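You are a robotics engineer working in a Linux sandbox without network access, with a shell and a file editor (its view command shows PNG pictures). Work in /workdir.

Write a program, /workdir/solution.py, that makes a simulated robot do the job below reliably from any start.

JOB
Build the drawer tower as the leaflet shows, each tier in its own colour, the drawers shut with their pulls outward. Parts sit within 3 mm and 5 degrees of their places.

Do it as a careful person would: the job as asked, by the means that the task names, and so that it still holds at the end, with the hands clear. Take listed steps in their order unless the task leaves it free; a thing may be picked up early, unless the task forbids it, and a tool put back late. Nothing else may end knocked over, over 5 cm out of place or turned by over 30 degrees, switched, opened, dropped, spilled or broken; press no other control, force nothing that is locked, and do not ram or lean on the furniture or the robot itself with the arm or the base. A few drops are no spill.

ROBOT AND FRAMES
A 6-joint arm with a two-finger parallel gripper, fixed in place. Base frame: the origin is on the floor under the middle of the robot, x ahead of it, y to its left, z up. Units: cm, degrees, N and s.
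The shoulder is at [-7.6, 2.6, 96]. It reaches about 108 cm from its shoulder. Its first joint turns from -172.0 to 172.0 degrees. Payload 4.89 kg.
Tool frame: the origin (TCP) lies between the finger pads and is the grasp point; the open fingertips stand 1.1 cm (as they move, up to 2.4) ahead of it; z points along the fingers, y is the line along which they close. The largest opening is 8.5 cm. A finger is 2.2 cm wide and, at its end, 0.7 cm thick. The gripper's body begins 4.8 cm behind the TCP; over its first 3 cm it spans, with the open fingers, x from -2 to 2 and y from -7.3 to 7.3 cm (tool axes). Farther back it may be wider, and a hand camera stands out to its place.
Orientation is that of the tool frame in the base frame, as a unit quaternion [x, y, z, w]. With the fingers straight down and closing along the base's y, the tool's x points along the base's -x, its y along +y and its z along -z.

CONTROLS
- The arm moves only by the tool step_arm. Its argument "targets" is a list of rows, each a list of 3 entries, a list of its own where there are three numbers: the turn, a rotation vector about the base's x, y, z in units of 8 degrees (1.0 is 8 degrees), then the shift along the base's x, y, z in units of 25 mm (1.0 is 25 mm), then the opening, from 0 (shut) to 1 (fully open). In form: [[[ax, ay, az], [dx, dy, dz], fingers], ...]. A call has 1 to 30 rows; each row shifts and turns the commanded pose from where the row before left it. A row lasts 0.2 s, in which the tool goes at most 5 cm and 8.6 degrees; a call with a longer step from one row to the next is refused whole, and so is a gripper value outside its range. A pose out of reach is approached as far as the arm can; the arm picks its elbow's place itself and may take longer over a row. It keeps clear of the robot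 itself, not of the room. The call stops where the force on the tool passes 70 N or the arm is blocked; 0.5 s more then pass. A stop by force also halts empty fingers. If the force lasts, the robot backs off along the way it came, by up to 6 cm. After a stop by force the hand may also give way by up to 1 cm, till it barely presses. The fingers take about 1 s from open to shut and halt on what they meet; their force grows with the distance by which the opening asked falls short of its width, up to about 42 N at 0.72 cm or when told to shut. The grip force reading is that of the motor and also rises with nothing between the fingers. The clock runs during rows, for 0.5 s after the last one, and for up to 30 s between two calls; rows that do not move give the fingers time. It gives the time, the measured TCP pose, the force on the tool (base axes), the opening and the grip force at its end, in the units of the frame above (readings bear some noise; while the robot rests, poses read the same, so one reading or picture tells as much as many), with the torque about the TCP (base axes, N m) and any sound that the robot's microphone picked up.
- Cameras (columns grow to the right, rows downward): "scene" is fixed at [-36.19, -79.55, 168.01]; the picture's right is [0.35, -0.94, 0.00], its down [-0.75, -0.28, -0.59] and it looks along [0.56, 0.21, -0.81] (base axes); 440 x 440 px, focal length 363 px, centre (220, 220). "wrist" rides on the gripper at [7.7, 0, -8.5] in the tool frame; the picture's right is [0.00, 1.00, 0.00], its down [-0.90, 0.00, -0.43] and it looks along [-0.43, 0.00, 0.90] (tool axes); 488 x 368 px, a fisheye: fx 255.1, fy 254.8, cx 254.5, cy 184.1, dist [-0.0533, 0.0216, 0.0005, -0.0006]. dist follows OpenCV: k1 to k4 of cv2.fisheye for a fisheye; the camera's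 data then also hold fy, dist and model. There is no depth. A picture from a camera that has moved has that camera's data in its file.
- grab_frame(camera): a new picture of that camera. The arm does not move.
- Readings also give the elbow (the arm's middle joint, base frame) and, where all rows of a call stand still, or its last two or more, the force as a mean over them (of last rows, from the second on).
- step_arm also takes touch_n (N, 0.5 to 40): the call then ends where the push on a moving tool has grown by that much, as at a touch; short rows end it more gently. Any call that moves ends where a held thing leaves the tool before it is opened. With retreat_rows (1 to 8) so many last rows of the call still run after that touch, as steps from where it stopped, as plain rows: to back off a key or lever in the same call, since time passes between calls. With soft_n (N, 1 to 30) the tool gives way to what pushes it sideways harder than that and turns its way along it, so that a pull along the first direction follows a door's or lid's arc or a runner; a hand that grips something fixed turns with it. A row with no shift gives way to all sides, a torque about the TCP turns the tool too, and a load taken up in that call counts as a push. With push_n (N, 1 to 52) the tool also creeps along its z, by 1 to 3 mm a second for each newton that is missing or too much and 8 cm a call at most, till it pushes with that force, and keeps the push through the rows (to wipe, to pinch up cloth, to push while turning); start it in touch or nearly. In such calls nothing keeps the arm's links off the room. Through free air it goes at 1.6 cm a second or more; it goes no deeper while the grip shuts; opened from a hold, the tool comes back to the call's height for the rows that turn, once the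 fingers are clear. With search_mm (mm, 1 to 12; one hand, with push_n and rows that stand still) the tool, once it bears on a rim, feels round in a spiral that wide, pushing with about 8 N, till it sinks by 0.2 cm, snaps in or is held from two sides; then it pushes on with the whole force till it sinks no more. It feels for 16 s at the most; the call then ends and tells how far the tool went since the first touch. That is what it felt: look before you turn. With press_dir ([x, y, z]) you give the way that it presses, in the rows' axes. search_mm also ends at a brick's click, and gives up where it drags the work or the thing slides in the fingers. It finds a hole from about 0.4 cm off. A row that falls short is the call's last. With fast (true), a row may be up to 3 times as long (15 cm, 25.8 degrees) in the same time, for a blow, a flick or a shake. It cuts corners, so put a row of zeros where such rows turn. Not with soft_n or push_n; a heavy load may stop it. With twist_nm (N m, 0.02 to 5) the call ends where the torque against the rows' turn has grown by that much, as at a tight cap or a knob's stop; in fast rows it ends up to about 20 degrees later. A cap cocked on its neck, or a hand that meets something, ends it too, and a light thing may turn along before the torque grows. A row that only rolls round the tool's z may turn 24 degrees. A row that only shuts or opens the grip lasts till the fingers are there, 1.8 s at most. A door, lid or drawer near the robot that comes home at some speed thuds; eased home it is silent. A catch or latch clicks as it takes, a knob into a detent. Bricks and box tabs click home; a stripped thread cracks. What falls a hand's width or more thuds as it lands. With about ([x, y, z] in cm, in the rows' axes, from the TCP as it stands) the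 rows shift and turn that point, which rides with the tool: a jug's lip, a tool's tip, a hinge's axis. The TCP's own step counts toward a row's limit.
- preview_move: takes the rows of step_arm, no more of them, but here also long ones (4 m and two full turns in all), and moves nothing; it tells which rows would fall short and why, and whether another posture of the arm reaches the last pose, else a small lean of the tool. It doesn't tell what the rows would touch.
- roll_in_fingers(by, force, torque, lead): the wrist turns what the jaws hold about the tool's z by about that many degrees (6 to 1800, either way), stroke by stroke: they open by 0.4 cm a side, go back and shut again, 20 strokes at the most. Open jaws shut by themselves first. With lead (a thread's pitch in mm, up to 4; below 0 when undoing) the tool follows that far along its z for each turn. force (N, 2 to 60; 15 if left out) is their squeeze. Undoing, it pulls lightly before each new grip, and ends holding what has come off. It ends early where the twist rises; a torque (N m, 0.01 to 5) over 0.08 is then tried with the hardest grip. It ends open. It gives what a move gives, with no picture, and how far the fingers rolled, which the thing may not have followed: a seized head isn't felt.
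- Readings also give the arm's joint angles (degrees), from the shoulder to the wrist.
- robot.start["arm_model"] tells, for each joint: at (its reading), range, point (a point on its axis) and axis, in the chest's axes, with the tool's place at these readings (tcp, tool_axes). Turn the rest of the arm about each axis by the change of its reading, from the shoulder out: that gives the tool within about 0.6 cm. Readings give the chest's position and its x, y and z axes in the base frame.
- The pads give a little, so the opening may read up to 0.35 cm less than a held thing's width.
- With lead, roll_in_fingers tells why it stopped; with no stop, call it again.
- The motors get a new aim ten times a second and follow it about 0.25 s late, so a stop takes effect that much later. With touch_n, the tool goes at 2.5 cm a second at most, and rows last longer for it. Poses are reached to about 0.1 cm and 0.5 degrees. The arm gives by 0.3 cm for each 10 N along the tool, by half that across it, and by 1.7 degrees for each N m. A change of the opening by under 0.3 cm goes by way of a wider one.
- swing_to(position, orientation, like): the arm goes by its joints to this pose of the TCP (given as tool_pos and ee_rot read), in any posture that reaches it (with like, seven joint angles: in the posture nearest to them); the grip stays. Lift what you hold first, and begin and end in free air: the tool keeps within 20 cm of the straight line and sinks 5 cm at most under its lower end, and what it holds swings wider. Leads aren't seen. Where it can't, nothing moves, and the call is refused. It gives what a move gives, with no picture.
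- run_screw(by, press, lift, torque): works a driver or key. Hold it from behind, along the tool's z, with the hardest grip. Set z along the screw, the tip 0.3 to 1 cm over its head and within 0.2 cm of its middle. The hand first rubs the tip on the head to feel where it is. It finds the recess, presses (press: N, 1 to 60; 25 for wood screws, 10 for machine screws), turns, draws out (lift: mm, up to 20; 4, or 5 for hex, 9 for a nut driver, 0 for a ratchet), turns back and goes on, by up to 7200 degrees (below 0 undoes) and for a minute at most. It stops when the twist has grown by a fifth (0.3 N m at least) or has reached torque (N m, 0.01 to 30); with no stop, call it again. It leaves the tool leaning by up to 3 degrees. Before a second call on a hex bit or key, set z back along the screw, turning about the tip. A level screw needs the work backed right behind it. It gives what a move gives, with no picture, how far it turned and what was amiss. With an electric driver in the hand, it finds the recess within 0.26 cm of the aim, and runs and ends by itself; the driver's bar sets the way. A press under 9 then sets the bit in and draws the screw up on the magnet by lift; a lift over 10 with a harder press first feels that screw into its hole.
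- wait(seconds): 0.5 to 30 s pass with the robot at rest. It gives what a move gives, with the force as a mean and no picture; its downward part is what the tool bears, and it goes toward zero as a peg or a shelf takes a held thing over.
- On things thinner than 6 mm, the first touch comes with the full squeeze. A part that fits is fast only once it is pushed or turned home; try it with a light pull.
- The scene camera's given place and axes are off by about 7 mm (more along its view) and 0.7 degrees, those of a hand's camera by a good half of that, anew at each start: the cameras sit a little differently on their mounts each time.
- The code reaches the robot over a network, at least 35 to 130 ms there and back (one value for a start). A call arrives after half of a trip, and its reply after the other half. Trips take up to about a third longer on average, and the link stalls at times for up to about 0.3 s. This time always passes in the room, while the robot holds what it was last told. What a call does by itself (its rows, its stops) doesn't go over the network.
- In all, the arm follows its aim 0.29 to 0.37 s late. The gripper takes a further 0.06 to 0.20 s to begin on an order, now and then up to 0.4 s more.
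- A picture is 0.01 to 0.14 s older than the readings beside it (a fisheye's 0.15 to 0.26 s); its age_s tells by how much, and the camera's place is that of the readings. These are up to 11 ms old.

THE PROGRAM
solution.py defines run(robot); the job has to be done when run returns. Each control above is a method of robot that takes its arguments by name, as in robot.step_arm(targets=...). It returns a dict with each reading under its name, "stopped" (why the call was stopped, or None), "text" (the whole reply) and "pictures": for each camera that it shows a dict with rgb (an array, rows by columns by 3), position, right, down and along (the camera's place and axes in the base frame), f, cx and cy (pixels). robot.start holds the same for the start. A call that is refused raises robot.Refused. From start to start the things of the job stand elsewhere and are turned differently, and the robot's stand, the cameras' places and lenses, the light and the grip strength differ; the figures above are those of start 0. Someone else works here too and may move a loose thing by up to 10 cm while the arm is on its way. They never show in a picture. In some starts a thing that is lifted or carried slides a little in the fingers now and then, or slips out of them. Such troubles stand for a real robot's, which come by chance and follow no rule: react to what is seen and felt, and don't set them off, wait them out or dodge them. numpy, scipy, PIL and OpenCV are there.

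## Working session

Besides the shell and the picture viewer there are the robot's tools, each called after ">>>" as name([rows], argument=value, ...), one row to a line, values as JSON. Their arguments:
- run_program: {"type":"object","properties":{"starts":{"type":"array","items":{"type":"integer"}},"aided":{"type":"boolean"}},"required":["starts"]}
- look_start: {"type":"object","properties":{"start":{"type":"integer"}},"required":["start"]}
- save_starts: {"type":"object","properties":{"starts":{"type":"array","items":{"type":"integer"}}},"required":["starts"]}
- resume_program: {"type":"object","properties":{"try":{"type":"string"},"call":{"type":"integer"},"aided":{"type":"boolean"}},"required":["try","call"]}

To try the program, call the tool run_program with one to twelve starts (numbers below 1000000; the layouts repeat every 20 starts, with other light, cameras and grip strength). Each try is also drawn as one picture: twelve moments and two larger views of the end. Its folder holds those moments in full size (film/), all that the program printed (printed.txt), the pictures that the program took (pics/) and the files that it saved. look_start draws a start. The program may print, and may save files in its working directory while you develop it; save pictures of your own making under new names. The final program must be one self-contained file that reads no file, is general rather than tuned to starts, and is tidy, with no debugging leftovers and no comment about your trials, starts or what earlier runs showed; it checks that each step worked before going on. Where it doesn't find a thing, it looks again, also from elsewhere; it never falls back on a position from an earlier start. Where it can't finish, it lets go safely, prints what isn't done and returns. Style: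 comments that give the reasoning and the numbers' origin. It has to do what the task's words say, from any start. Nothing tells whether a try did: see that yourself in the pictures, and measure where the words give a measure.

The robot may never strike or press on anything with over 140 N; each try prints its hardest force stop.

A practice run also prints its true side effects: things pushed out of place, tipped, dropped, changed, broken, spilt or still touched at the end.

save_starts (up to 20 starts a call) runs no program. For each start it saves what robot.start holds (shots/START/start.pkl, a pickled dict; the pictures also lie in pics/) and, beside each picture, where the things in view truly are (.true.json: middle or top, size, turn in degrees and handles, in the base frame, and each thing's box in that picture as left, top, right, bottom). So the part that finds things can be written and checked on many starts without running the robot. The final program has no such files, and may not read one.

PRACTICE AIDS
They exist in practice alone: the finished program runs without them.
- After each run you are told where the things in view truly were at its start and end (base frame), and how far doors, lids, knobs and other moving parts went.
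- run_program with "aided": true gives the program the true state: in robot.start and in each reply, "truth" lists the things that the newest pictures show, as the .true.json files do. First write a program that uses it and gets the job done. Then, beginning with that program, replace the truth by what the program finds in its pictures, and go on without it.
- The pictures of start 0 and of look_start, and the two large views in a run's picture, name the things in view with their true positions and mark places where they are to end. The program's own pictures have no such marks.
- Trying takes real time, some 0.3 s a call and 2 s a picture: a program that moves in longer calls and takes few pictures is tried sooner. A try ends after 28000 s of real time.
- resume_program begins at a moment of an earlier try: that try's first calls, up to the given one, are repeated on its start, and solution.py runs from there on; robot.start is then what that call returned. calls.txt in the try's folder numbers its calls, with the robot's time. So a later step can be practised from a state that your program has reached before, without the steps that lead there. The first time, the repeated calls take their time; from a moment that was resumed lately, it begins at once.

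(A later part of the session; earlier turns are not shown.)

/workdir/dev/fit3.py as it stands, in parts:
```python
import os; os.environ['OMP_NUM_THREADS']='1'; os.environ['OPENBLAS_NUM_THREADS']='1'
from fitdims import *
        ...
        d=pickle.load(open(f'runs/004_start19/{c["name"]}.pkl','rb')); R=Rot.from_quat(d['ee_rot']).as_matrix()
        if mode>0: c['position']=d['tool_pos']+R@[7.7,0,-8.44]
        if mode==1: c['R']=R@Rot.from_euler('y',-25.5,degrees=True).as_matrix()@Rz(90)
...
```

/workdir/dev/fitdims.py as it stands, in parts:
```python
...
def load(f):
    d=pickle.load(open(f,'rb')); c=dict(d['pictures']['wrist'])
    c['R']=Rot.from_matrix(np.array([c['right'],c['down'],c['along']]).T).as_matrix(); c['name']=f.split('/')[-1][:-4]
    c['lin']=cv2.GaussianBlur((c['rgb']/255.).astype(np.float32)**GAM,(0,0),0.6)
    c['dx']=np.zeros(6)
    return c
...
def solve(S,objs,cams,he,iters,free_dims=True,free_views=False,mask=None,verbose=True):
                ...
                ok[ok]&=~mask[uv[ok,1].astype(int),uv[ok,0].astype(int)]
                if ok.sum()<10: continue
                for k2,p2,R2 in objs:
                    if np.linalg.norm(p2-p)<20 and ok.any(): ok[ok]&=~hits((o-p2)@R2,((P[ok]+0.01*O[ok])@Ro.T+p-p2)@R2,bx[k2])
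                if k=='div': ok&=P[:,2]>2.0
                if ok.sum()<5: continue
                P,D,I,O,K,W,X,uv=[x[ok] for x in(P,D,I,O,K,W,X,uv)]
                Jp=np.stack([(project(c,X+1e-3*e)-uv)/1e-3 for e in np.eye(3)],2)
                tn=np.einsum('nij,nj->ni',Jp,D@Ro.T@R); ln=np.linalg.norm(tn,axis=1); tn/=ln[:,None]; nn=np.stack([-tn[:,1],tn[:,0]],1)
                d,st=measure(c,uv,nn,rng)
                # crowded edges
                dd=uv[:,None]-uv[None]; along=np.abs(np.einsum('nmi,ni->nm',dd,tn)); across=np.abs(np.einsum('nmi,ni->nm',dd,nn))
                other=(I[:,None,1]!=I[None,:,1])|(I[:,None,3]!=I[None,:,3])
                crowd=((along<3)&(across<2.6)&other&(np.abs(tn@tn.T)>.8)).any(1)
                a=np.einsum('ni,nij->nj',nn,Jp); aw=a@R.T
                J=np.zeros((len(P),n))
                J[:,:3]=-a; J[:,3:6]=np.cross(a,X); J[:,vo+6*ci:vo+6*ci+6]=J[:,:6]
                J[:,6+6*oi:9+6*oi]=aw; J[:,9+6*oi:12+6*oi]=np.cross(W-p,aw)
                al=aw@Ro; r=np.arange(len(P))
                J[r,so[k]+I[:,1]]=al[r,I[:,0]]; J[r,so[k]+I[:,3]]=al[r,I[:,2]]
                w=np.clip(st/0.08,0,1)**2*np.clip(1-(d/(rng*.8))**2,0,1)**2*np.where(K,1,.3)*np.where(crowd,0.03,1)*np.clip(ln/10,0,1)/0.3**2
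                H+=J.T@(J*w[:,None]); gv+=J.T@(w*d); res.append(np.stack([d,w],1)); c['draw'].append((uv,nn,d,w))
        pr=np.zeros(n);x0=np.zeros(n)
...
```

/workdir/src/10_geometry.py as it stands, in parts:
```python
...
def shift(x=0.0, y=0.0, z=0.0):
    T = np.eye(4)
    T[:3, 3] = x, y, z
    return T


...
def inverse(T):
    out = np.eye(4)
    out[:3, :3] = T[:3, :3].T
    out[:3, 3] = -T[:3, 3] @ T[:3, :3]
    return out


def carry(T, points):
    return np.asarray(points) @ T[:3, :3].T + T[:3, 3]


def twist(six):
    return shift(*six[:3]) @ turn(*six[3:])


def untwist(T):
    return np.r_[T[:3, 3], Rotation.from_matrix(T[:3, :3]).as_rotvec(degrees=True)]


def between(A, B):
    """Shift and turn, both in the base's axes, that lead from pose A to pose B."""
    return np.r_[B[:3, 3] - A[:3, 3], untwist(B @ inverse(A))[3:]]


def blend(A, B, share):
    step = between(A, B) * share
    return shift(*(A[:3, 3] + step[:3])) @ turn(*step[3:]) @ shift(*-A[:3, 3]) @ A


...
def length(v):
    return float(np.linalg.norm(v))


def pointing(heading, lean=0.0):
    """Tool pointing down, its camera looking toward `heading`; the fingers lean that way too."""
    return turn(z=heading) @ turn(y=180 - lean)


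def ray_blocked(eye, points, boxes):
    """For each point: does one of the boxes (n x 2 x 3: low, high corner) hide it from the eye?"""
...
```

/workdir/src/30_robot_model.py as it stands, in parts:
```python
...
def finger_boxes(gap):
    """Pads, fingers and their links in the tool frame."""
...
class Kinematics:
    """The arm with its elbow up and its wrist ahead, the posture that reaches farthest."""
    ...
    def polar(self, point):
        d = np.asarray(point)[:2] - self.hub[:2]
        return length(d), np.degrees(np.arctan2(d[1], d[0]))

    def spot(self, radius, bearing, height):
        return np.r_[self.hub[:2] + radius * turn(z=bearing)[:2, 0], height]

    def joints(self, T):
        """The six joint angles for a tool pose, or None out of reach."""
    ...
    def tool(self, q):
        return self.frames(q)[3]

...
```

```bash
cd /workdir; cat > src/40_vision.py <<'E'
# ---------------------------------------------------------------------------
# Measuring: the models' edges are fitted to the edges in the hand camera's pictures.
# ---------------------------------------------------------------------------

class View:
    """One picture of the hand camera. `mount` is shared by all views: the camera's error on its mount."""

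    def __init__(self, picture, tool, gap, mount):
        self.lens, self.tool, self.mount = picture, tool, mount
        self.given = shift(*picture["position"])
        self.given[:3, :3] = Rotation.from_matrix(
            np.column_stack([picture["right"], picture["down"], picture["along"]])).as_matrix()
        rgb = picture["rgb"].astype(np.float32)
        self.image = cv2.GaussianBlur(rgb * (0.8 / np.percentile(rgb.max(2), 90)), (0, 0), 0.6)
        self.hand = np.vstack([finger_boxes(gap), PALM]) + [[[-0.12], [0.12]]]
        self.nudge = np.eye(4)      # this picture's own small error of pose

    @property
    def camera(self):
        return self.given @ self.mount @ self.nudge

    def pixels(self, local):
        """Fisheye projection of points in the camera's frame."""
        lens, off = self.lens, np.hypot(local[:, 0], local[:, 1]) + 1e-9
        angle = np.arctan2(off, local[:, 2])
        scale = angle * np.polyval([*lens["dist"][::-1], 1], angle ** 2) / off
        return local[:, :2] * scale[:, None] * [lens["f"], lens["fy"]] + [lens["cx"], lens["cy"]]

    def project(self, points):
        """Pixels of base-frame points, and which lie in the picture, clear of its black rim."""
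        local = carry(inverse(self.camera), points)
        uv = self.pixels(local)
        inside = ((uv > 5) & (uv < np.array(self.image.shape[1::-1]) - 6)).all(1)
        return uv, inside & (local[:, 2] > 0.6 * np.linalg.norm(local, axis=1))

    def visible(self, points, parts):
        """Which points are in the picture and hidden by neither the hand nor one of the parts."""
        seen, eye = self.project(points)[1], self.camera[:3, 3]
        solids = [(self.tool, self.hand)]
        if seen.any():
            middle = points[seen].mean(0)
            spread, ray = np.linalg.norm(points[seen] - middle, axis=1).max(), middle - eye
            for part in parts:
                share = np.clip((part.middle - eye) @ ray / (ray @ ray), 0, 1)
                if length(eye + share * ray - part.middle) < spread + part.shape.radius:
                    solids.append((part.pose, part.shape.boxes))
        for pose, boxes in solids:
            back = inverse(pose)
            seen[seen] = ~ray_blocked(carry(back, eye), carry(back, points[seen]), boxes)
        return seen

    def colours(self, uv):
        uv = uv.astype(np.float32)
        return cv2.remap(self.image, uv[..., 0], uv[..., 1], cv2.INTER_CUBIC, borderMode=cv2.BORDER_REPLICATE)


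class Edges:
    """The edge points of some parts that one view should show."""

    CLEAR = 0.07    # a change of colour per pixel from which on an edge counts in full

    def __init__(self, view, parts, others):
        self.view, self.parts, self.picked = view, parts, []
        for part in parts:
            shape = part.shape
            # Farther than 20 cm, every second point will do.
            every = 1 if length(part.middle - view.camera[:3, 3]) < 20 else 2
            index = np.arange(0, len(shape.points), every)
            points = carry(part.pose, shape.points[index] + 0.012 * shape.outward[index])
            keep = view.visible(points, [*parts, *others])
            if part.kind == "divider":      # the holder hides its lower half
                keep &= points[:, 2] > TABLE + 2.6
            self.picked.append(index[keep])
        self.count = sum(map(len, self.picked))
        if self.count:
            self.place()
            self._weigh()

    def _gather(self, value):
        return np.concatenate([value(part)[index] for part, index in zip(self.parts, self.picked)])

    def place(self):
        """Where the points fall now, and how many pixels they move across their edge per cm."""
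        self.points = self._gather(lambda p: carry(p.pose, p.shape.points))
        along = self._gather(lambda p: p.shape.along @ p.pose[:3, :3].T)
        camera = self.view.camera
        local = carry(inverse(camera), self.points)
        self.uv = self.view.pixels(local)
        slope = np.stack([self.view.pixels(local + 1e-3 * camera[a, :3]) - self.uv for a in range(3)], 2) * 1e3
        tangent = np.einsum("nij,nj->ni", slope, along)
        self.stretch = np.linalg.norm(tangent, axis=1) + 1e-9
        self.tangent = tangent / self.stretch[:, None]
        self.normal = self.tangent[:, ::-1] * [-1, 1]
        self.gain = np.einsum("ni,nij->nj", self.normal, slope)

    def _weigh(self):
        """Inner edges are faint, edges seen end-on say little, and close pairs blur into one."""
        self.weight = np.where(self._gather(lambda p: p.shape.outer), 1, 0.3)
        self.weight *= np.minimum(1, self.stretch / np.linalg.norm(self.gain, axis=1).clip(1e-6) * 1.3)
        line = self._gather(lambda p: p.shape.line + 1e5 * self.parts.index(p))
        a, b = cKDTree(self.uv).query_pairs(4.5, output_type="ndarray").T
        close = ((line[a] != line[b]) & (np.abs((self.tangent[a] * self.tangent[b]).sum(1)) > 0.85)
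                 & (np.abs(((self.uv[a] - self.uv[b]) * self.normal[a]).sum(1)) < 2.4))
        self.crowded = np.isin(np.arange(self.count), np.r_[a[close], b[close]])

    def jacobian(self, frame):
        """Pixels across the edge per cm and degree of a twist in `frame`."""
        R = frame[:3, :3]
        return np.c_[self.gain @ R, np.radians(np.cross(self.points - frame[:3, 3], self.gain) @ R)]

    def profiles(self, reach):
        """The change of colour across each edge point, every half pixel up to `reach` pixels away."""
        steps = np.arange(-2 * reach - 2, 2 * reach + 3) / 2
        lines = self.uv[:, None] + self.normal[:, None] * steps[:, None]
        colour = sum(self.view.colours(lines + side * self.tangent[:, None]) for side in (-1.2, 0, 1.2)) / 3
        return np.linalg.norm(colour[:, 2:] - colour[:, :-2], axis=2)

    def match(self, reach):
        """For each point: the way to the likeliest edge in the picture, and how clear that is (0 to 1)."""
        change = self.profiles(reach + 1)
        steps = np.arange(1, change.shape[1] - 1) / 2 - reach - 1
        inner = change[:, 1:-1]
        score = ((inner >= change[:, :-2]) & (inner > change[:, 2:])) * np.sqrt(inner) * np.exp(-(steps / reach) ** 2 * 1.4)
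        best, rows = score.argmax(1), np.arange(self.count)
        before, peak, after = (change[rows, best + i] for i in range(3))
        way = steps[best] + 0.25 * (before - after) / np.minimum(before - 2 * peak + after, -1e-9)
        return way, np.minimum(1, peak / self.CLEAR) * (score.max(1) > 0)

    def residuals(self, reach):
        """Ways to the edges with their least-squares weights; a good point is within 0.4 px."""
        way, clear = self.match(reach)
        robust = np.clip(1 - (way / (0.8 * reach)) ** 2, 0, 1) ** 2
        return way, self.weight * np.where(self.crowded, 0.15, 1) * clear ** 2 * robust / 0.4 ** 2


def edges_of(parts, views, others):
    return [edges for edges in (Edges(view, parts, others) for view in views) if edges.count >= 8]


def move(parts, frame, six):
    """Move the parts as one by a twist in `frame`; returns the frame moved along."""
    moved = frame @ twist(six)
    for part in parts:
        part.pose = moved @ inverse(frame) @ part.pose
    return moved


def scan(parts, views, others, frame, spans):
    """Try all twists on a grid within `spans` and take the one that puts most points on edges.

    Thin walls have edges a few pixels apart, between which a plain fit would get caught.
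    """
    found = edges_of(parts, views, others)
    if not found:
        return frame
    slopes = np.vstack([edges.jacobian(frame) for edges in found])
    reach = int(min(45, np.percentile(np.abs(slopes) @ spans, 80))) + 2
    change = np.vstack([edges.profiles(reach) for edges in found])
    weight = np.concatenate([edges.weight * np.where(edges.crowded, 0.5, 1) for edges in found])
    gain = change / (change + Edges.CLEAR) * weight[:, None]
    every = len(gain) // 500 + 1
    gain, slopes = np.pad(gain[::every], ((0, 0), (1, 1))), slopes[::every]
    # One step of the grid moves the points by about 1.2 px, or more if the grid would be too large.
    steps = spans * np.sqrt((slopes ** 2).mean(0)) / 1.2
    while np.prod(2 * np.ceil(steps) + 1) > 20000:
        steps *= 0.9
    grid = np.stack(np.meshgrid(*[np.linspace(-s, s, 2 * int(np.ceil(n)) + 1) for s, n in zip(spans, steps)]), -1)
    grid = grid.reshape(-1, 6).astype(np.float32)
    scores = np.zeros(len(grid))
    for row, slope in zip(gain, slopes.astype(np.float32)):
        scores += row[np.clip((2 * (grid @ slope + reach) + 1.5).astype(int), 0, len(row) - 1)]
    scores *= 1 - 0.03 * (np.abs(grid) / np.maximum(spans, 1e-6)).max(1)    # in doubt, stay near
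    return move(parts, frame, grid[scores.argmax()].astype(float))


def fit(parts, views, others, frame, sigmas, spans=None, reaches=(4, 3, 2, 2)):
    """Move the parts as one onto their edges. `sigmas` tell how far each twist in `frame` may be off."""
    prior, stiffness = frame, 1 / np.array(sigmas, float) ** 2
    if spans is not None:
        frame = scan(parts, views, others, frame, np.array(spans, float))
    found = edges_of(parts, views, others)
    for reach in reaches:
        # Points share their errors in runs along an edge, so they count a fifth each.
        normal, right = np.diag(stiffness), -stiffness * untwist(inverse(prior) @ frame)
        for edges in found:
            edges.place()
            slopes, (way, weight) = edges.jacobian(frame), edges.residuals(reach)
            normal += 0.2 * slopes.T @ (slopes * weight[:, None])
            right += 0.2 * slopes.T @ (weight * way)
        frame = move(parts, frame, np.linalg.solve(normal, right))
    return np.sqrt(np.diag(np.linalg.inv(normal)))


def support(parts, views, others):
    """The share of the parts' edges that the pictures show within a pixel of where they should be."""
    hit = total = 0
    for edges in edges_of(parts, views, others):
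        way, clear = edges.match(2)
        near = np.abs(way) < np.where(edges.crowded, 1.5, 1.0)
        hit += (edges.weight * near * np.clip(2.5 * clear - 0.35, 0, 1)).sum()
        total += edges.weight.sum()
    return hit / (total + 5)


def colour_masks(rgb):
    """Which of the kit's colours each pixel has; wide enough for any of the cameras' casts."""
    r, g, b = np.moveaxis(np.asarray(rgb, np.float32) + 0.02, -1, 0)
    most, least = np.maximum(np.maximum(r, g), b), np.minimum(np.minimum(r, g), b)
    return {"pink": (r > 1.3 * g) & (b > 1.05 * g) & (r > b),
            "blue": (b > 1.4 * r) & (g > 1.1 * r) & (b > g),
            "yellow": (g > 1.6 * b) & (r > 0.95 * g) & (r < 1.45 * g),
            "white": (most < 1.35 * least) & (most > 0.2)}


def colour_share(part, views, others):
    """The share of the part's visible surface that has its colour."""
    spots, hits = carry(part.pose, part.shape.spots), [False]
    if part.kind == "divider":
        spots = spots[spots[:, 2] > TABLE + 2.6]
    for view in views:
        seen = spots[view.visible(spots, [part, *others])]
        if len(seen):
            hits += list(colour_masks(view.colours(view.project(seen)[0][None]))[part.colour][0])
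    return np.mean(hits)


def resting_frame(part):
    """The base's axes at the part's middle."""
    return shift(*part.middle)


def calibrate(parts, views, reaches):
    """Fit the camera's mounting error together with the resting parts' places, over many views."""
    mount, size = views[0].mount, 6 + 6 * (len(parts) + len(views))
    # The mount is off by some 4 mm and 0.4 degrees, a reading by 0.3 mm and 0.06 degrees.
    stiffness = 1 / np.r_[[0.5] * 3, [0.6] * 3, [5, 5, 2, 1e-3, 1e-3, 20] * len(parts),
                          ([0.03] * 3 + [0.06] * 3) * len(views)] ** 2
    for reach in reaches:
        now = np.r_[untwist(mount), np.zeros(6 * len(parts)), *[untwist(view.nudge) for view in views]]
        normal, right = np.diag(stiffness), -stiffness * now
        for i, part in enumerate(parts):
            for edges in edges_of([part], views, [p for p in parts if p is not part]):
                way, weight = edges.residuals(reach)
                of_camera = -edges.jacobian(edges.view.camera)
                slopes = np.c_[of_camera, edges.jacobian(resting_frame(part)), of_camera]
                index = (6 * np.array([0, 1 + i, 1 + len(parts) + views.index(edges.view)])[:, None] + range(6)).ravel()
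                normal[np.ix_(index, index)] += 0.2 * slopes.T @ (slopes * weight[:, None])
                right[index] += 0.2 * slopes.T @ (weight * way)
        step = np.linalg.solve(normal, right).reshape(size // 6, 6)
        mount[:] = mount @ twist(step[0])
        for part, six in zip(parts, step[1:]):
            move([part], resting_frame(part), six)
        for view, six in zip(views, step[1 + len(parts):]):
            view.nudge = view.nudge @ twist(six)


E
cat > src/60_arm.py <<'E'
# ---------------------------------------------------------------------------
# Moving the arm.
# ---------------------------------------------------------------------------

class Arm:
    """Keeps the commanded pose (the rows are relative to it) and the last readings."""

    def __init__(self, robot):
        self.robot, self.kinematics, self.mount = robot, Kinematics(robot.start), np.eye(4)
        self.opening, self.heard = min(WIDEST, robot.start["finger_gap"]), ""
        self.read(robot.start)
        self.aim = self.pose

    def read(self, reply):
        self.reply, self.gap, self.stopped = reply, reply["finger_gap"], reply["stopped"]
        self.pose = shift(*reply["tool_pos"])
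        self.pose[:3, :3] = Rotation.from_quat(reply["ee_rot"]).as_matrix()
        self.joints = np.delete(reply["joint angles"], 2)
        self.force = np.array(reply.get("mean force") or reply["force"])
        self.heard += str(reply.get("sound") or "")
        if self.stopped:
            self.aim = self.pose

    def follow(self, poses, rest=0, **options):
        """One row to each pose, then `rest` rows standing still. False if the robot stopped early."""
        poses = [*poses, *[poses[-1] if poses else self.aim] * rest]
        for first in range(0, len(poses), 30):
            rows = []
            for pose in poses[first:first + 30]:
                step, self.aim = between(self.aim, pose), pose
                rows.append([list(step[3:] / 8), list(step[:3] / 2.5), self.opening / WIDEST])
            self.read(self.robot.step_arm(targets=rows, **options))
            if self.stopped:
                return False
        return True

    def line(self, goal, stride=3.0, rest=0, **options):
        """Straight to the goal, `stride` cm a row at most."""
        step = between(self.aim, goal)
        count = max(1, int(np.ceil(max(length(step[:3]) / stride, length(step[3:]) / 7))))
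        return self.follow([blend(self.aim, goal, (i + 1) / count) for i in range(count)], rest, **options)

    def along(self, path, rest=0):
        """Follow closely spaced poses, speeding up and slowing down gently."""
        path = [self.aim, *path]
        steps = np.array([between(a, b) for a, b in zip(path, path[1:])])
        cost = np.maximum(np.linalg.norm(steps[:, :3], axis=1) / 4.2, np.linalg.norm(steps[:, 3:], axis=1) / 7.5)
        marks = np.r_[0, np.cumsum(cost + 1e-9)]
        pace = np.r_[0.3, 0.7, np.ones(max(0, int(np.ceil(marks[-1] - 2)))), 0.7, 0.3]
        index = np.interp(np.cumsum(pace) / pace.sum() * marks[-1], marks, range(len(path)))
        low = np.minimum(index.astype(int), len(path) - 2)
        return self.follow([blend(path[i], path[i + 1], at - i) for i, at in zip(low, index)], rest)

    def set_fingers(self, gap):
        self.opening = float(np.clip(gap, 0, WIDEST))
        return self.follow([], 1)

    def look(self):
        picture = self.robot.grab_frame(camera="wrist")["pictures"]["wrist"]
        return View(picture, self.pose, self.gap, self.mount)


E
cat > dev/hook.py <<'E'
import pickle, os, time as _time
np.set_printoptions(precision=2,suppress=True,linewidth=170)
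_look=Arm.look; _n=[0]
def _l(self):
    v=_look(self); _n[0]+=1
    pickle.dump((v.lens,v.tool,self.gap,self.mount.copy()),open('v%03d.pk'%_n[0],'wb')); v.id=_n[0]
    return v
Arm.look=_l
E
cat > dev/e4.py <<'E'
def run(robot):
    a=Arm(robot); K=a.kinematics
    c=robot.start['pictures']['scene']
    v,u=np.nonzero(colour_masks(c['rgb']/255.)['pink']&(c['rgb'].max(2)>50))
    r=c['along']+np.outer((u-c['cx'])/c['f'],c['right'])+np.outer((v-c['cy'])/c['f'],c['down'])
    P=c['position']+r*((78-c['position'][2])/r[:,2])[:,None]
    pol=np.array([K.polar(p) for p in P]); pol=pol[(pol[:,0]<100)&(pol[:,0]>35)]
    mid=np.mean(np.percentile(pol[:,1],[5,95])); print('bearing',np.percentile(pol[:,1],[5,50,95]))
    def goto(T):
        q=K.joints(T); qs=np.linspace(a.joints,q,30)[1:]
        ok=a.along([K.tool(x) for x in qs],2)
        if not ok or length(between(a.pose,T))>1: print('off',a.stopped,between(a.pose,T))
    if a.joints[1]<-45:
        T=shift(*K.spot(50,mid,110))@pointing(mid)
        q=K.joints(T)
        try:
            r=robot.swing_to(position=list(T[:3,3]),orientation=list(Rotation.from_matrix(T[:3,:3]).as_quat()),like=list(np.insert(q,2,0)))
            a.read(r); a.aim=a.pose; print(r['text'])
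        except robot.Refused as e: print('refused',e); return
    a.line(shift(z=108-a.aim[2,3])@a.aim)
    for rad,b,h,lean in [(52,30,0,-12),(52,0,0,-12),(52,-30,0,-12),(76,-33,0,-8),(76,-11,0,-8),(76,11,0,-8),(76,33,0,-8)]:
        goto(shift(*K.spot(rad,mid+b,108))@pointing(mid+b+h,lean)); a.look()
E
cat src/*.py dev/hook.py dev/e4.py > solution.py
```

```text
(no output)
```

>>> run_program(starts=[0,4,9])

```text
start 0: the program ran to its end; ended at 0 s after 1 calls; force stops 0; side effects: none; picture: runs/006_start0/film.png
truly, at the start (base frame, cm): tower base middle [34.6, -65.7, 77.8], turned -137.0 degrees; side panel middle [18.9, -98.1, 78.6], turned 135.0 degrees; side panel middle [16.3, -95.5, 78.6], turned 135.0 degrees; wide drawer middle [51.7, -53.7, 77.6], turned -50.0 degrees; divider middle [3.7, -82.9, 77.3], turned 135.0 degrees; divider middle [1.6, -80.8, 77.3], turned 135.0 degrees; deck middle [50.6, -32.1, 78.2], turned -50.0 degrees; side panel middle [13.8, -93.0, 78.6], turned 135.0 degrees; side panel middle [11.2, -90.4, 78.6], turned 135.0 degrees; small drawer middle [31.0, -100.3, 77.1], turned -110.0 degrees; small drawer middle [25.8, -86.0, 77.6], turned 142.0 degrees; deck middle [61.8, -45.2, 78.2], turned -50.0 degrees; side panel middle [8.7, -87.9, 78.6], turned 135.0 degrees; side panel middle [6.1, -85.3, 78.6], turned 135.0 degrees; small drawer middle [25.3, -54.1, 77.1], turned -97.0 degrees; small drawer middle [10.7, -70.1, 77.6], turned 162.0 degrees
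truly, at the end (base frame, cm): tower base middle [34.6, -65.7, 77.8], turned -137.0 degrees; side panel middle [18.9, -98.1, 78.6], turned 135.0 degrees; side panel middle [16.3, -95.5, 78.6], turned 135.0 degrees; wide drawer middle [51.7, -53.7, 77.6], turned -50.0 degrees; divider middle [3.7, -82.9, 77.3], turned 135.0 degrees; divider middle [1.6, -80.8, 77.3], turned 135.0 degrees; deck middle [50.6, -32.1, 78.2], turned -50.0 degrees; side panel middle [13.8, -93.0, 78.6], turned 135.0 degrees; side panel middle [11.2, -90.4, 78.6], turned 135.0 degrees; small drawer middle [31.0, -100.3, 77.1], turned -110.0 degrees; small drawer middle [25.8, -86.0, 77.6], turned 142.0 degrees; deck middle [61.8, -45.2, 78.2], turned -50.0 degrees; side panel middle [8.7, -87.9, 78.6], turned 135.0 degrees; side panel middle [6.1, -85.3, 78.6], turned 135.0 degrees; small drawer middle [25.3, -54.1, 77.1], turned -97.0 degrees; small drawer middle [10.7, -70.1, 77.6], turned 162.0 degrees
bearing [-83.18 -66.75 -46.28]
refused it found no way there; nothing moved

start 4: the program ran to its end; ended at 23 s after 15 calls; force stops 0; side effects: none; picture: runs/006_start4/film.png
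truly, at the start (base frame, cm): tower base middle [44.1, -29.0, 77.8], turned 174.0 degrees; side panel middle [71.6, -60.9, 78.6], turned -178.0 degrees; side panel middle [68.0, -61.1, 78.6], turned -178.0 degrees; wide drawer middle [65.4, -3.8, 77.6], turned -3.0 degrees; divider middle [50.2, -61.6, 77.3], turned -178.0 degrees; divider middle [47.2, -61.7, 77.3], turned -178.0 degrees; deck middle [49.0, 10.4, 78.2], turned -3.0 degrees; side panel middle [64.4, -61.2, 78.6], turned -178.0 degrees; side panel middle [60.8, -61.3, 78.6], turned -178.0 degrees; small drawer middle [57.7, -17.6, 77.1], turned -89.0 degrees; small drawer middle [71.5, -25.8, 77.1], turned 2.0 degrees; deck middle [66.2, 9.4, 78.2], turned -3.0 degrees; side panel middle [57.2, -61.4, 78.6], turned -178.0 degrees; side panel middle [53.6, -61.5, 78.6], turned -178.0 degrees; small drawer middle [52.1, -48.9, 77.6], turned -178.0 degrees; small drawer middle [43.5, -49.2, 77.6], turned -178.0 degrees
truly, at the end (base frame, cm): tower base middle [44.1, -29.0, 77.8], turned 174.0 degrees; side panel middle [71.6, -60.9, 78.6], turned -178.0 degrees; side panel middle [68.0, -61.1, 78.6], turned -178.0 degrees; wide drawer middle [65.4, -3.8, 77.6], turned -3.0 degrees; divider middle [50.2, -61.6, 77.3], turned -178.0 degrees; divider middle [47.2, -61.7, 77.3], turned -178.0 degrees; deck middle [49.0, 10.4, 78.2], turned -3.0 degrees; side panel middle [64.4, -61.2, 78.6], turned -178.0 degrees; side panel middle [60.8, -61.3, 78.6], turned -178.0 degrees; small drawer middle [57.7, -17.6, 77.1], turned -89.0 degrees; small drawer middle [71.5, -25.8, 77.1], turned 2.0 degrees; deck middle [66.2, 9.4, 78.2], turned -3.0 degrees; side panel middle [57.2, -61.4, 78.6], turned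 -178.0 degrees; side panel middle [53.6, -61.5, 78.6], turned -178.0 degrees; small drawer middle [52.1, -48.9, 77.6], turned -178.0 degrees; small drawer middle [43.5, -49.2, 77.6], turned -178.0 degrees
bearing [-57.36 -30.28   0.43]
off stopped in row 7: the arm was blocked; the commanded pose is now the measured one [ 5.78 13.16  0.01  0.09 -0.17 10.74]
off stopped in row 3: the arm was blocked; the commanded pose is now the measured one [10.19 41.72  0.14 -0.01 -0.27 32.49]

start 9: the program ran to its end; ended at 21 s after 15 calls; force stops 0; side effects: none; picture: runs/006_start9/film.png
truly, at the start (base frame, cm): tower base middle [42.5, -61.9, 77.8], turned -90.0 degrees; side panel middle [26.0, -91.0, 78.6], turned 135.0 degrees; side panel middle [23.4, -88.5, 78.6], turned 135.0 degrees; wide drawer middle [30.5, -50.3, 77.1], turned -134.0 degrees; divider middle [10.8, -75.9, 77.3], turned 135.0 degrees; divider middle [8.7, -73.8, 77.3], turned 135.0 degrees; deck middle [53.9, -27.1, 78.2], turned -47.0 degrees; side panel middle [20.9, -85.9, 78.6], turned 135.0 degrees; side panel middle [18.3, -83.4, 78.6], turned 135.0 degrees; small drawer middle [44.4, -95.7, 77.1], turned 27.0 degrees; small drawer middle [27.5, -74.6, 77.6], turned 135.0 degrees; deck middle [57.0, -45.9, 78.2], turned -132.0 degrees; side panel middle [15.8, -80.8, 78.6], turned 135.0 degrees; side panel middle [13.2, -78.3, 78.6], turned 135.0 degrees; small drawer middle [21.4, -68.6, 77.6], turned 135.0 degrees; small drawer middle [15.3, -62.5, 77.6], turned 135.0 degrees
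truly, at the end (base frame, cm): tower base middle [42.5, -61.9, 77.8], turned -90.0 degrees; side panel middle [26.0, -91.0, 78.6], turned 135.0 degrees; side panel middle [23.4, -88.5, 78.6], turned 135.0 degrees; wide drawer middle [30.5, -50.3, 77.1], turned -134.0 degrees; divider middle [10.8, -75.9, 77.3], turned 135.0 degrees; divider middle [8.7, -73.8, 77.3], turned 135.0 degrees; deck middle [53.9, -27.1, 78.2], turned -47.0 degrees; side panel middle [20.9, -85.9, 78.6], turned 135.0 degrees; side panel middle [18.3, -83.4, 78.6], turned 135.0 degrees; small drawer middle [44.4, -95.7, 77.1], turned 27.0 degrees; small drawer middle [27.5, -74.6, 77.6], turned 135.0 degrees; deck middle [57.0, -45.9, 78.2], turned -132.0 degrees; side panel middle [15.8, -80.8, 78.6], turned 135.0 degrees; side panel middle [13.2, -78.3, 78.6], turned 135.0 degrees; small drawer middle [21.4, -68.6, 77.6], turned 135.0 degrees; small drawer middle [15.3, -62.5, 77.6], turned 135.0 degrees
bearing [-99.63 -64.82 -54.94]
off None [-5.62  1.62  0.01 -0.04  0.16 -6.33]
off None [-19.43 -14.14  -0.99  -3.2    0.87 -14.  ]
off None [-19.33 -14.31  -0.98  -3.36  -0.48 -14.28]
off None [-19.16 -14.41  -0.96  -2.85  -1.77 -14.08]
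off stopped in row 6: the arm was blocked; the commanded pose is now the measured one [-4.4  -6.25 -2.09 -3.36 -3.54  0.43]
```

View /workdir/runs/006_start9/film.png

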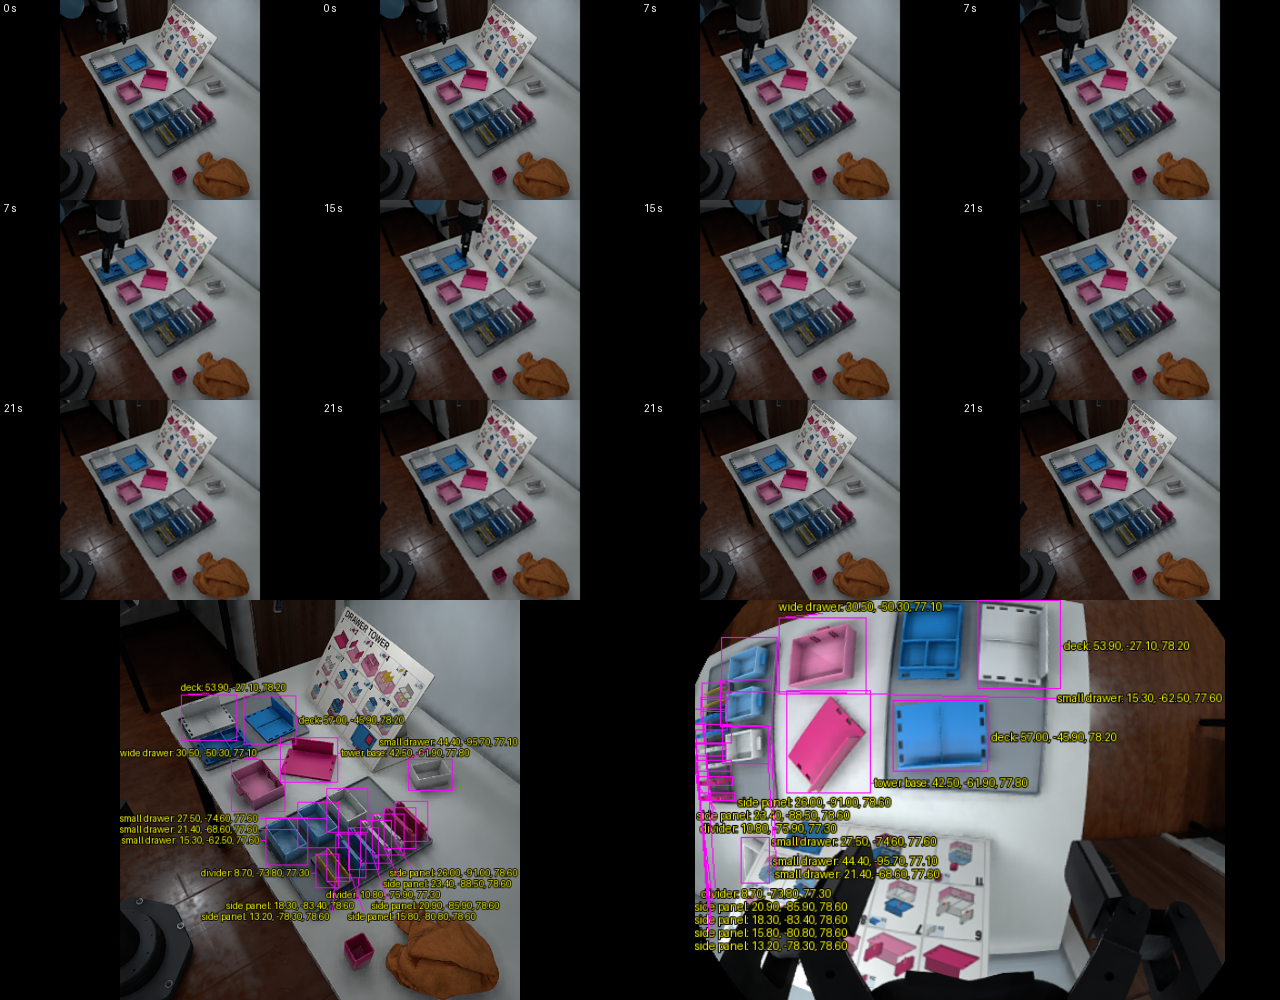

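```bash
cd /workdir; cat runs/006_start9/calls.txt runs/006_start4/calls.txt | tr '\n' ';'; python3 - <<'E'
import pickle,glob
exec(''.join(open(f).read() for f in sorted(glob.glob('src/*.py'))))
np.set_printoptions(precision=1,suppress=True,linewidth=170)
for s in (4,9):
    K=Kinematics(pickle.load(open(f'shots/{s}/start.pkl','rb')))
    for f in sorted(glob.glob(f'runs/006_start{s}/v*.pk')):
        l,T,g,m=pickle.load(open(f,'rb')); print(s,T[:3,3],np.array(K.polar(T[:3,3])),K.joints(T))
E
```

```text
1 1.3 s step_arm;2 4.2 s step_arm;3 4.3 s grab_frame;4 7.3 s step_arm;5 7.4 s grab_frame;6 9.5 s step_arm;7 9.7 s grab_frame;8 11.2 s step_arm;9 11.3 s grab_frame;10 15.1 s step_arm;11 15.2 s grab_frame;12 18.5 s step_arm;13 18.6 s grab_frame;14 21.2 s step_arm;15 21.4 s grab_frame;1 1.1 s step_arm;2 6.3 s step_arm;3 6.4 s grab_frame;4 9.4 s step_arm;5 9.5 s grab_frame;6 12.5 s step_arm;7 12.6 s grab_frame;8 15.4 s step_arm;9 15.5 s grab_frame;10 18.5 s step_arm;11 18.5 s grab_frame;12 20.5 s step_arm;13 20.5 s grab_frame;14 22.5 s step_arm;15 22.6 s grab_frame;4 [ 57.9   1.5 108. ] [52.   1.6] [-12.    9.   87.2  84.4  92.8 -13.3]
4 [ 51.7 -24.6 108. ] [ 51.9 -28.3] [-42.    9.   87.3  84.5  92.6 -13.4]
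4 [ 33.2 -44.3 108. ] [ 52.  -58.5] [-72.    9.2  87.   84.3  92.9 -13.4]
4 [ 42.3 -66.7 107.9] [ 75.9 -61.4] [-71.1  44.4  35.4  71.7  91.5  -9.8]
4 [ 64.6 -48.3 108. ] [ 76.  -39.5] [-49.2  44.6  35.   71.5  91.5  -9.6]
4 [ 72.7 -36.  108. ] [ 75.8 -28.3] [-38.   44.1  35.9  72.   91.5  -9.7]
4 [ 71.6 -35.7 107.9] [ 74.7 -28.6] [-38.4  41.7  40.3  73.8  91.5 -10.3]
9 [ 41.3 -38.2 107.9] [ 52.  -47.2] [-60.8   8.9  87.5  84.9  92.8 -13.1]
9 [ 17.5 -50.7 108.1] [ 52.  -77.2] [-90.9   9.1  87.   84.4  92.6 -13.3]
9 [ -3.8 -51.3 108. ] [  52.2 -100.9] [-114.5    9.4   86.9   84.4   92.7  -13.2]
9 [ -0.9 -57.1 109. ] [ 57.6 -96.9] [-109.3   16.2   76.9   82.1   92.4  -12.8]
9 [ 27.6 -61.6 109. ] [ 65.3 -70.7] [-81.9  27.8  60.7  77.2  91.5  -7.8]
9 [ 55.7 -55.2 109. ] [ 74.3 -48. ] [-58.   44.4  33.4  66.5  91.2  -5.6]
9 [ 64.8 -46.8 110.1] [ 75.2 -38.5] [-48.5  49.9  21.5  58.6  90.9  -3.7]
```

```bash
cd /workdir; cat > dev/lib.py <<'E'
import os; os.environ['OMP_NUM_THREADS']='1'; os.environ['OPENBLAS_NUM_THREADS']='1'
import pickle,glob,json,time,sys
for _f in sorted(glob.glob('/workdir/src/*.py')): exec(compile(open(_f).read(),_f,'exec'))
np.set_printoptions(precision=2,suppress=True,linewidth=170)
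def tp(r):
    T=shift(*r['tool_pos']); T[:3,:3]=Rotation.from_quat(r['ee_rot']).as_matrix(); return T
def loadv(f,mount=None):
    d=pickle.load(open(f,'rb'))
    if isinstance(d,dict): v=View(d['pictures']['wrist'],tp(d),8.5,np.eye(4) if mount is None else mount)
    else: v=View(d[0],d[1],d[2],d[3] if mount is None else mount)
    v.name=f.split('/')[-1].split('.')[0]; return v
def ray(v,u,w):
    c=v.lens; K=np.array([[c['f'],0,c['cx']],[0,c['fy'],c['cy']],[0,0,1]])
    x=cv2.fisheye.undistortPoints(np.array([[[u,w]]],float),K,np.array(c['dist']))[0,0]; r=v.camera[:3,:3]@[x[0],x[1],1]; return v.camera[:3,3],r/length(r)
def tri(rs):
    A=sum(np.eye(3)-np.outer(r,r) for o,r in rs); b=sum((np.eye(3)-np.outer(r,r))@o for o,r in rs); return np.linalg.solve(A,b)
def overlay(v,parts,sc=2,others=(),hand=False):
    im=cv2.resize(v.lens['rgb'][...,::-1],None,fx=sc,fy=sc,interpolation=cv2.INTER_CUBIC)
    for p in parts:
        e=Edges(v,[p],[q for q in [*parts,*others] if q is not p])
        if e.count:
            way,w=e.residuals(2)
            for u,ww in zip(e.uv,w/e.weight.clip(.01)): cv2.circle(im,tuple(np.round(((u+.5)*sc-.5)*16).astype(int)),12,(0,255,0) if ww>.5 else (0,200,255),-1,cv2.LINE_AA,4)
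    if hand:
        for lo,hi in v.hand-[[[-.12],[.12]]]:
            uv,ok=v.project(carry(v.tool,np.array(list(itertools.product(*zip(lo,hi))))))
            cv2.polylines(im,[cv2.convexHull((uv*sc).astype(np.int32))],True,(0,0,255),1)
    cv2.putText(im,getattr(v,'name',''),(3,14),0,.5,(0,255,255),1)
    return im
def grid(ims,cols,out='/workdir/v/a.png'):
    ims=list(ims)
    while len(ims)%cols: ims.append(np.zeros_like(ims[0]))
    cv2.imwrite(out,np.vstack([np.hstack(ims[i:i+cols]) for i in range(0,len(ims),cols)]))
E
cat > dev/t2.py <<'E'
from lib import *
V={i:loadv(f'runs/003_start1/l{i}.pkl') for i in range(4)}
bl=tri([ray(V[0],793/2,165/2)]*1+[ray(V[2],870/2,(780-736)/2)]); print('bl',bl)
for n,(u,w) in dict(bl=(793,165),br=(250,164)).items():
    o,r=ray(V[0],u/2,w/2); print(n,o+r*(75-o[2])/r[2])
print('tl',tri([ray(V[2],912/2,(1278-736)/2),ray(V[0],803/2,545/2)]))
print('tr',tri([ray(V[1],(1003-976)/2,513/2),ray(V[2],153/2,(1280-736)/2),ray(V[3],(1232-976)/2,(1318-736)/2)]))
grid([overlay(loadv(f'runs/006_start4/v00{i}.pk'),[],1,hand=i==1) for i in range(1,7)],3)
E
python3 dev/t2.py
```

```text
bl [ 64.29 -65.03  75.1 ]
bl [ 64.4  -65.01  75.  ]
br [ 40.04 -98.55  75.  ]
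tl [ 77.36 -73.29 100.7 ]
tr [  51.82 -108.45  101.1 ]
```

View /workdir/v/a.png

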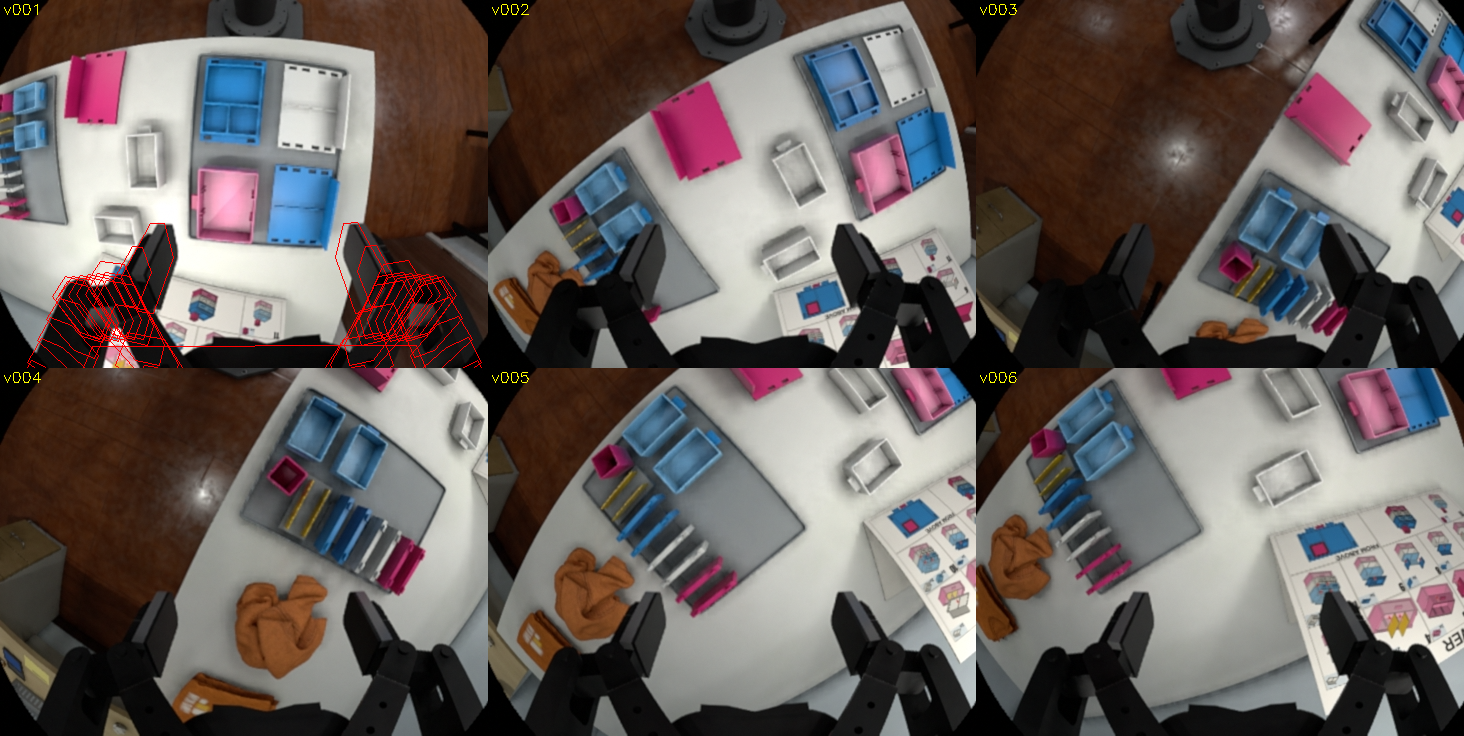

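```bash
cd /workdir; python3 - <<'E'
s=open('dev/e4.py').read()
s=s.replace("""        if not ok or length(between(a.pose,T))>1: print('off',a.stopped,between(a.pose,T))""","""        if not ok or length(between(a.pose,T))>1:
            print('off',a.stopped,between(a.pose,T)); print(a.reply['text'])
            d=between(a.pose,T)/10
            print(robot.preview_move(targets=[[list(d[3:]/8),list(d[:3]/2.5),1.]]*10)['text'])
            robot.grab_frame(camera='scene')
            a.aim=a.pose
            qs=np.linspace(a.joints,q,30)[1:]
            a.follow([K.tool(x) for x in qs],1); print('slow',a.stopped,between(a.pose,T),a.reply['text'][:200]); raise SystemExit""").replace('raise SystemExit','return True').replace("lean)); a.look()","lean)) and 1/0")
s=s.replace("goto(shift(*K.spot(rad,mid+b,108))@pointing(mid+b+h,lean)) and 1/0","if goto(shift(*K.spot(rad,mid+b,108))@pointing(mid+b+h,lean)): return")
open('dev/e5.py','w').write(s)
E
cat src/*.py dev/hook.py dev/e5.py > solution.py
```

```text
(no output)
```

>>> run_program(starts=[4,9])

```text
start 4: the program ran to its end; ended at 23 s after 10 calls; force stops 0; side effects: none; picture: runs/007_start4/film.png
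truly, at the start (base frame, cm): tower base middle [44.1, -29.0, 77.8], turned 174.0 degrees; side panel middle [71.6, -60.9, 78.6], turned -178.0 degrees; side panel middle [68.0, -61.1, 78.6], turned -178.0 degrees; wide drawer middle [65.4, -3.8, 77.6], turned -3.0 degrees; divider middle [50.2, -61.6, 77.3], turned -178.0 degrees; divider middle [47.2, -61.7, 77.3], turned -178.0 degrees; deck middle [49.0, 10.4, 78.2], turned -3.0 degrees; side panel middle [64.4, -61.2, 78.6], turned -178.0 degrees; side panel middle [60.8, -61.3, 78.6], turned -178.0 degrees; small drawer middle [57.7, -17.6, 77.1], turned -89.0 degrees; small drawer middle [71.5, -25.8, 77.1], turned 2.0 degrees; deck middle [66.2, 9.4, 78.2], turned -3.0 degrees; side panel middle [57.2, -61.4, 78.6], turned -178.0 degrees; side panel middle [53.6, -61.5, 78.6], turned -178.0 degrees; small drawer middle [52.1, -48.9, 77.6], turned -178.0 degrees; small drawer middle [43.5, -49.2, 77.6], turned -178.0 degrees
truly, at the end (base frame, cm): tower base middle [44.1, -29.0, 77.8], turned 174.0 degrees; side panel middle [71.6, -60.9, 78.6], turned -178.0 degrees; side panel middle [68.0, -61.1, 78.6], turned -178.0 degrees; wide drawer middle [65.4, -3.8, 77.6], turned -3.0 degrees; divider middle [50.2, -61.6, 77.3], turned -178.0 degrees; divider middle [47.2, -61.7, 77.3], turned -178.0 degrees; deck middle [49.0, 10.4, 78.2], turned -3.0 degrees; side panel middle [64.4, -61.2, 78.6], turned -178.0 degrees; side panel middle [60.8, -61.3, 78.6], turned -178.0 degrees; small drawer middle [57.7, -17.6, 77.1], turned -89.0 degrees; small drawer middle [71.5, -25.8, 77.1], turned 2.0 degrees; deck middle [66.2, 9.4, 78.2], turned -3.0 degrees; side panel middle [57.2, -61.4, 78.6], turned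 -178.0 degrees; side panel middle [53.6, -61.5, 78.6], turned -178.0 degrees; small drawer middle [52.1, -48.9, 77.6], turned -178.0 degrees; small drawer middle [43.5, -49.2, 77.6], turned -178.0 degrees
bearing [-57.36 -30.28   0.43]
off stopped in row 7: the arm was blocked; the commanded pose is now the measured one [ 5.92 12.94 -0.06  0.51 -0.47 10.7 ]
time: 20.3
tool_pos: [72.57, -35.73, 108.06]
ee_rot: [0.243, 0.967, 0.012, -0.071]
force: [-0.5, 1.3, -4.1]
torque: [-0.2, 0.07, 0.06]
finger_gap: 8.5
finger_force: 0.0
joint angles: [-37.8, 43.6, 0.0, 36.7, 72.3, 92.0, -9.5]
elbow: [29.8, -17.51, 126.59]
joints allow a turn about the tool's z of: [180.0, -160.0]
the wrist leant on something, up to 62 N
chest position: [-0.01, 0.01, 95.99]
chest axes: [[1.0, 0.0001, 0.0], [-0.0001, 1.0, 0.0001], [0.0, -0.0001, 1.0]]
hardest press of base, trunk or arm so far: 60 N
stops so far: 1
stopped in row 7: the arm was blocked; the commanded pose is now the measured one
every row is in reach
slow stopped in row 6: the arm was blocked (hand on something outside); the commanded pose is now the measured one [ 6.92 12.24  0.02  0.02 -0.39 10.26] time: 23.0
tool_pos: [71.57, -35.03, 107.98]
ee_rot: [0.239, 0.968, 0.016, -0.071]
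force: [0.9, 0.8, 0.0]
torque: [-0.02, 0.0, -0.01]
finger_gap: 8.5
finger_force: 0.1
joint angles: [-38.0, 41.1, 0.0,

start 9: the program ran to its end; ended at 16 s after 7 calls; force stops 0; side effects: none; picture: runs/007_start9/film.png
truly, at the start (base frame, cm): tower base middle [42.5, -61.9, 77.8], turned -90.0 degrees; side panel middle [26.0, -91.0, 78.6], turned 135.0 degrees; side panel middle [23.4, -88.5, 78.6], turned 135.0 degrees; wide drawer middle [30.5, -50.3, 77.1], turned -134.0 degrees; divider middle [10.8, -75.9, 77.3], turned 135.0 degrees; divider middle [8.7, -73.8, 77.3], turned 135.0 degrees; deck middle [53.9, -27.1, 78.2], turned -47.0 degrees; side panel middle [20.9, -85.9, 78.6], turned 135.0 degrees; side panel middle [18.3, -83.4, 78.6], turned 135.0 degrees; small drawer middle [44.4, -95.7, 77.1], turned 27.0 degrees; small drawer middle [27.5, -74.6, 77.6], turned 135.0 degrees; deck middle [57.0, -45.9, 78.2], turned -132.0 degrees; side panel middle [15.8, -80.8, 78.6], turned 135.0 degrees; side panel middle [13.2, -78.3, 78.6], turned 135.0 degrees; small drawer middle [21.4, -68.6, 77.6], turned 135.0 degrees; small drawer middle [15.3, -62.5, 77.6], turned 135.0 degrees
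truly, at the end (base frame, cm): tower base middle [42.5, -61.9, 77.8], turned -90.0 degrees; side panel middle [26.0, -91.0, 78.6], turned 135.0 degrees; side panel middle [23.4, -88.5, 78.6], turned 135.0 degrees; wide drawer middle [30.5, -50.3, 77.1], turned -134.0 degrees; divider middle [10.8, -75.9, 77.3], turned 135.0 degrees; divider middle [8.7, -73.8, 77.3], turned 135.0 degrees; deck middle [53.9, -27.1, 78.2], turned -47.0 degrees; side panel middle [20.9, -85.9, 78.6], turned 135.0 degrees; side panel middle [18.3, -83.4, 78.6], turned 135.0 degrees; small drawer middle [44.4, -95.7, 77.1], turned 27.0 degrees; small drawer middle [27.5, -74.6, 77.6], turned 135.0 degrees; deck middle [57.0, -45.9, 78.2], turned -132.0 degrees; side panel middle [15.8, -80.8, 78.6], turned 135.0 degrees; side panel middle [13.2, -78.3, 78.6], turned 135.0 degrees; small drawer middle [21.4, -68.6, 77.6], turned 135.0 degrees; small drawer middle [15.3, -62.5, 77.6], turned 135.0 degrees
bearing [-99.63 -64.82 -54.94]
off None [-5.59  1.65 -0.05 -0.04  0.18 -6.49]
time: 9.4
tool_pos: [-3.86, -51.29, 108.05]
ee_rot: [0.766, 0.634, 0.082, -0.066]
force: [0.0, -0.1, 0.2]
torque: [-0.02, 0.03, -0.01]
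finger_gap: 8.49
finger_force: 0.2
joint angles: [-114.5, 9.4, 0.0, 86.7, 84.3, 92.7, -13.5]
elbow: [3.69, -6.8, 137.82]
out of reach, approached as far as the arm can: row 7 (row 7: the arm would meet the robot's body; short by 1.9 cm and 2.0 degrees)
joints allow a turn about the tool's z of: [180.0, -160.0]
chest position: [0.0, 0.01, 96.01]
chest axes: [[1.0, -0.0001, 0.0], [0.0001, 1.0, 0.0], [0.0, 0.0, 1.0]]
would fall short: row 1, 2, 3, 4, 5, 6, 7, 8, 9, 10 (row 1: the arm would meet the robot's body; short by 0.6 cm and 1.0 degrees; another posture of the arm reaches the last pose)
slow None [-5.63  1.65 -0.06 -0.13  0.11 -6.5 ] time: 16.3
tool_pos: [-3.82, -51.29, 108.06]
ee_rot: [0.766, 0.634, 0.082, -0.067]
force: [0.2, -0.2, -0.2]
torque: [0.0, 0.0, -0.01]
finger_gap: 8.49
finger_force: 0.0
joint angles: [-114.4, 9.4, 0.0
```

```bash
cd /workdir; cat > dev/e6.py <<'E'
def run(robot):
    a=Arm(robot); K=a.kinematics
    b0=K.polar(a.pose[:3,3])[1]
    def goto(T):
        q=K.joints(T); qs=np.linspace(a.joints,q,30)[1:]
        ok=a.along([K.tool(x) for x in qs],2)
        if not ok or length(between(a.pose,T))>1: print('off',a.stopped,between(a.pose,T)); a.aim=a.pose
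    for b,h,lean in [(-75,0,70),(-35,0,70),(5,0,70),(-35,100,30),(-70,-100,30)]:
        goto(shift(*K.spot(60,b,108))@pointing(b+h,lean)); a.look()
    goto(shift(*K.spot(55,-60,105))@pointing(-60+150,30)); a.look()
    goto(shift(*K.spot(55,-60,105))@pointing(-60,0))
    for r,z in[(45,100),(55,85),(55,108),(70,85),(70,108),(85,85)]:
        A=a.aim; rows=[]; ps=[shift(*K.spot(r,b,z))@pointing(b) for b in range(-60,-145,-4)]
        for P in ps:
            d=between(A,P); A=P; rows.append([list(d[3:]/8),list(d[:3]/2.5),1.])
        print(r,z,robot.preview_move(targets=rows)['text'])
E
cat src/*.py dev/hook.py dev/e6.py > solution.py
```

```text
(no output)
```

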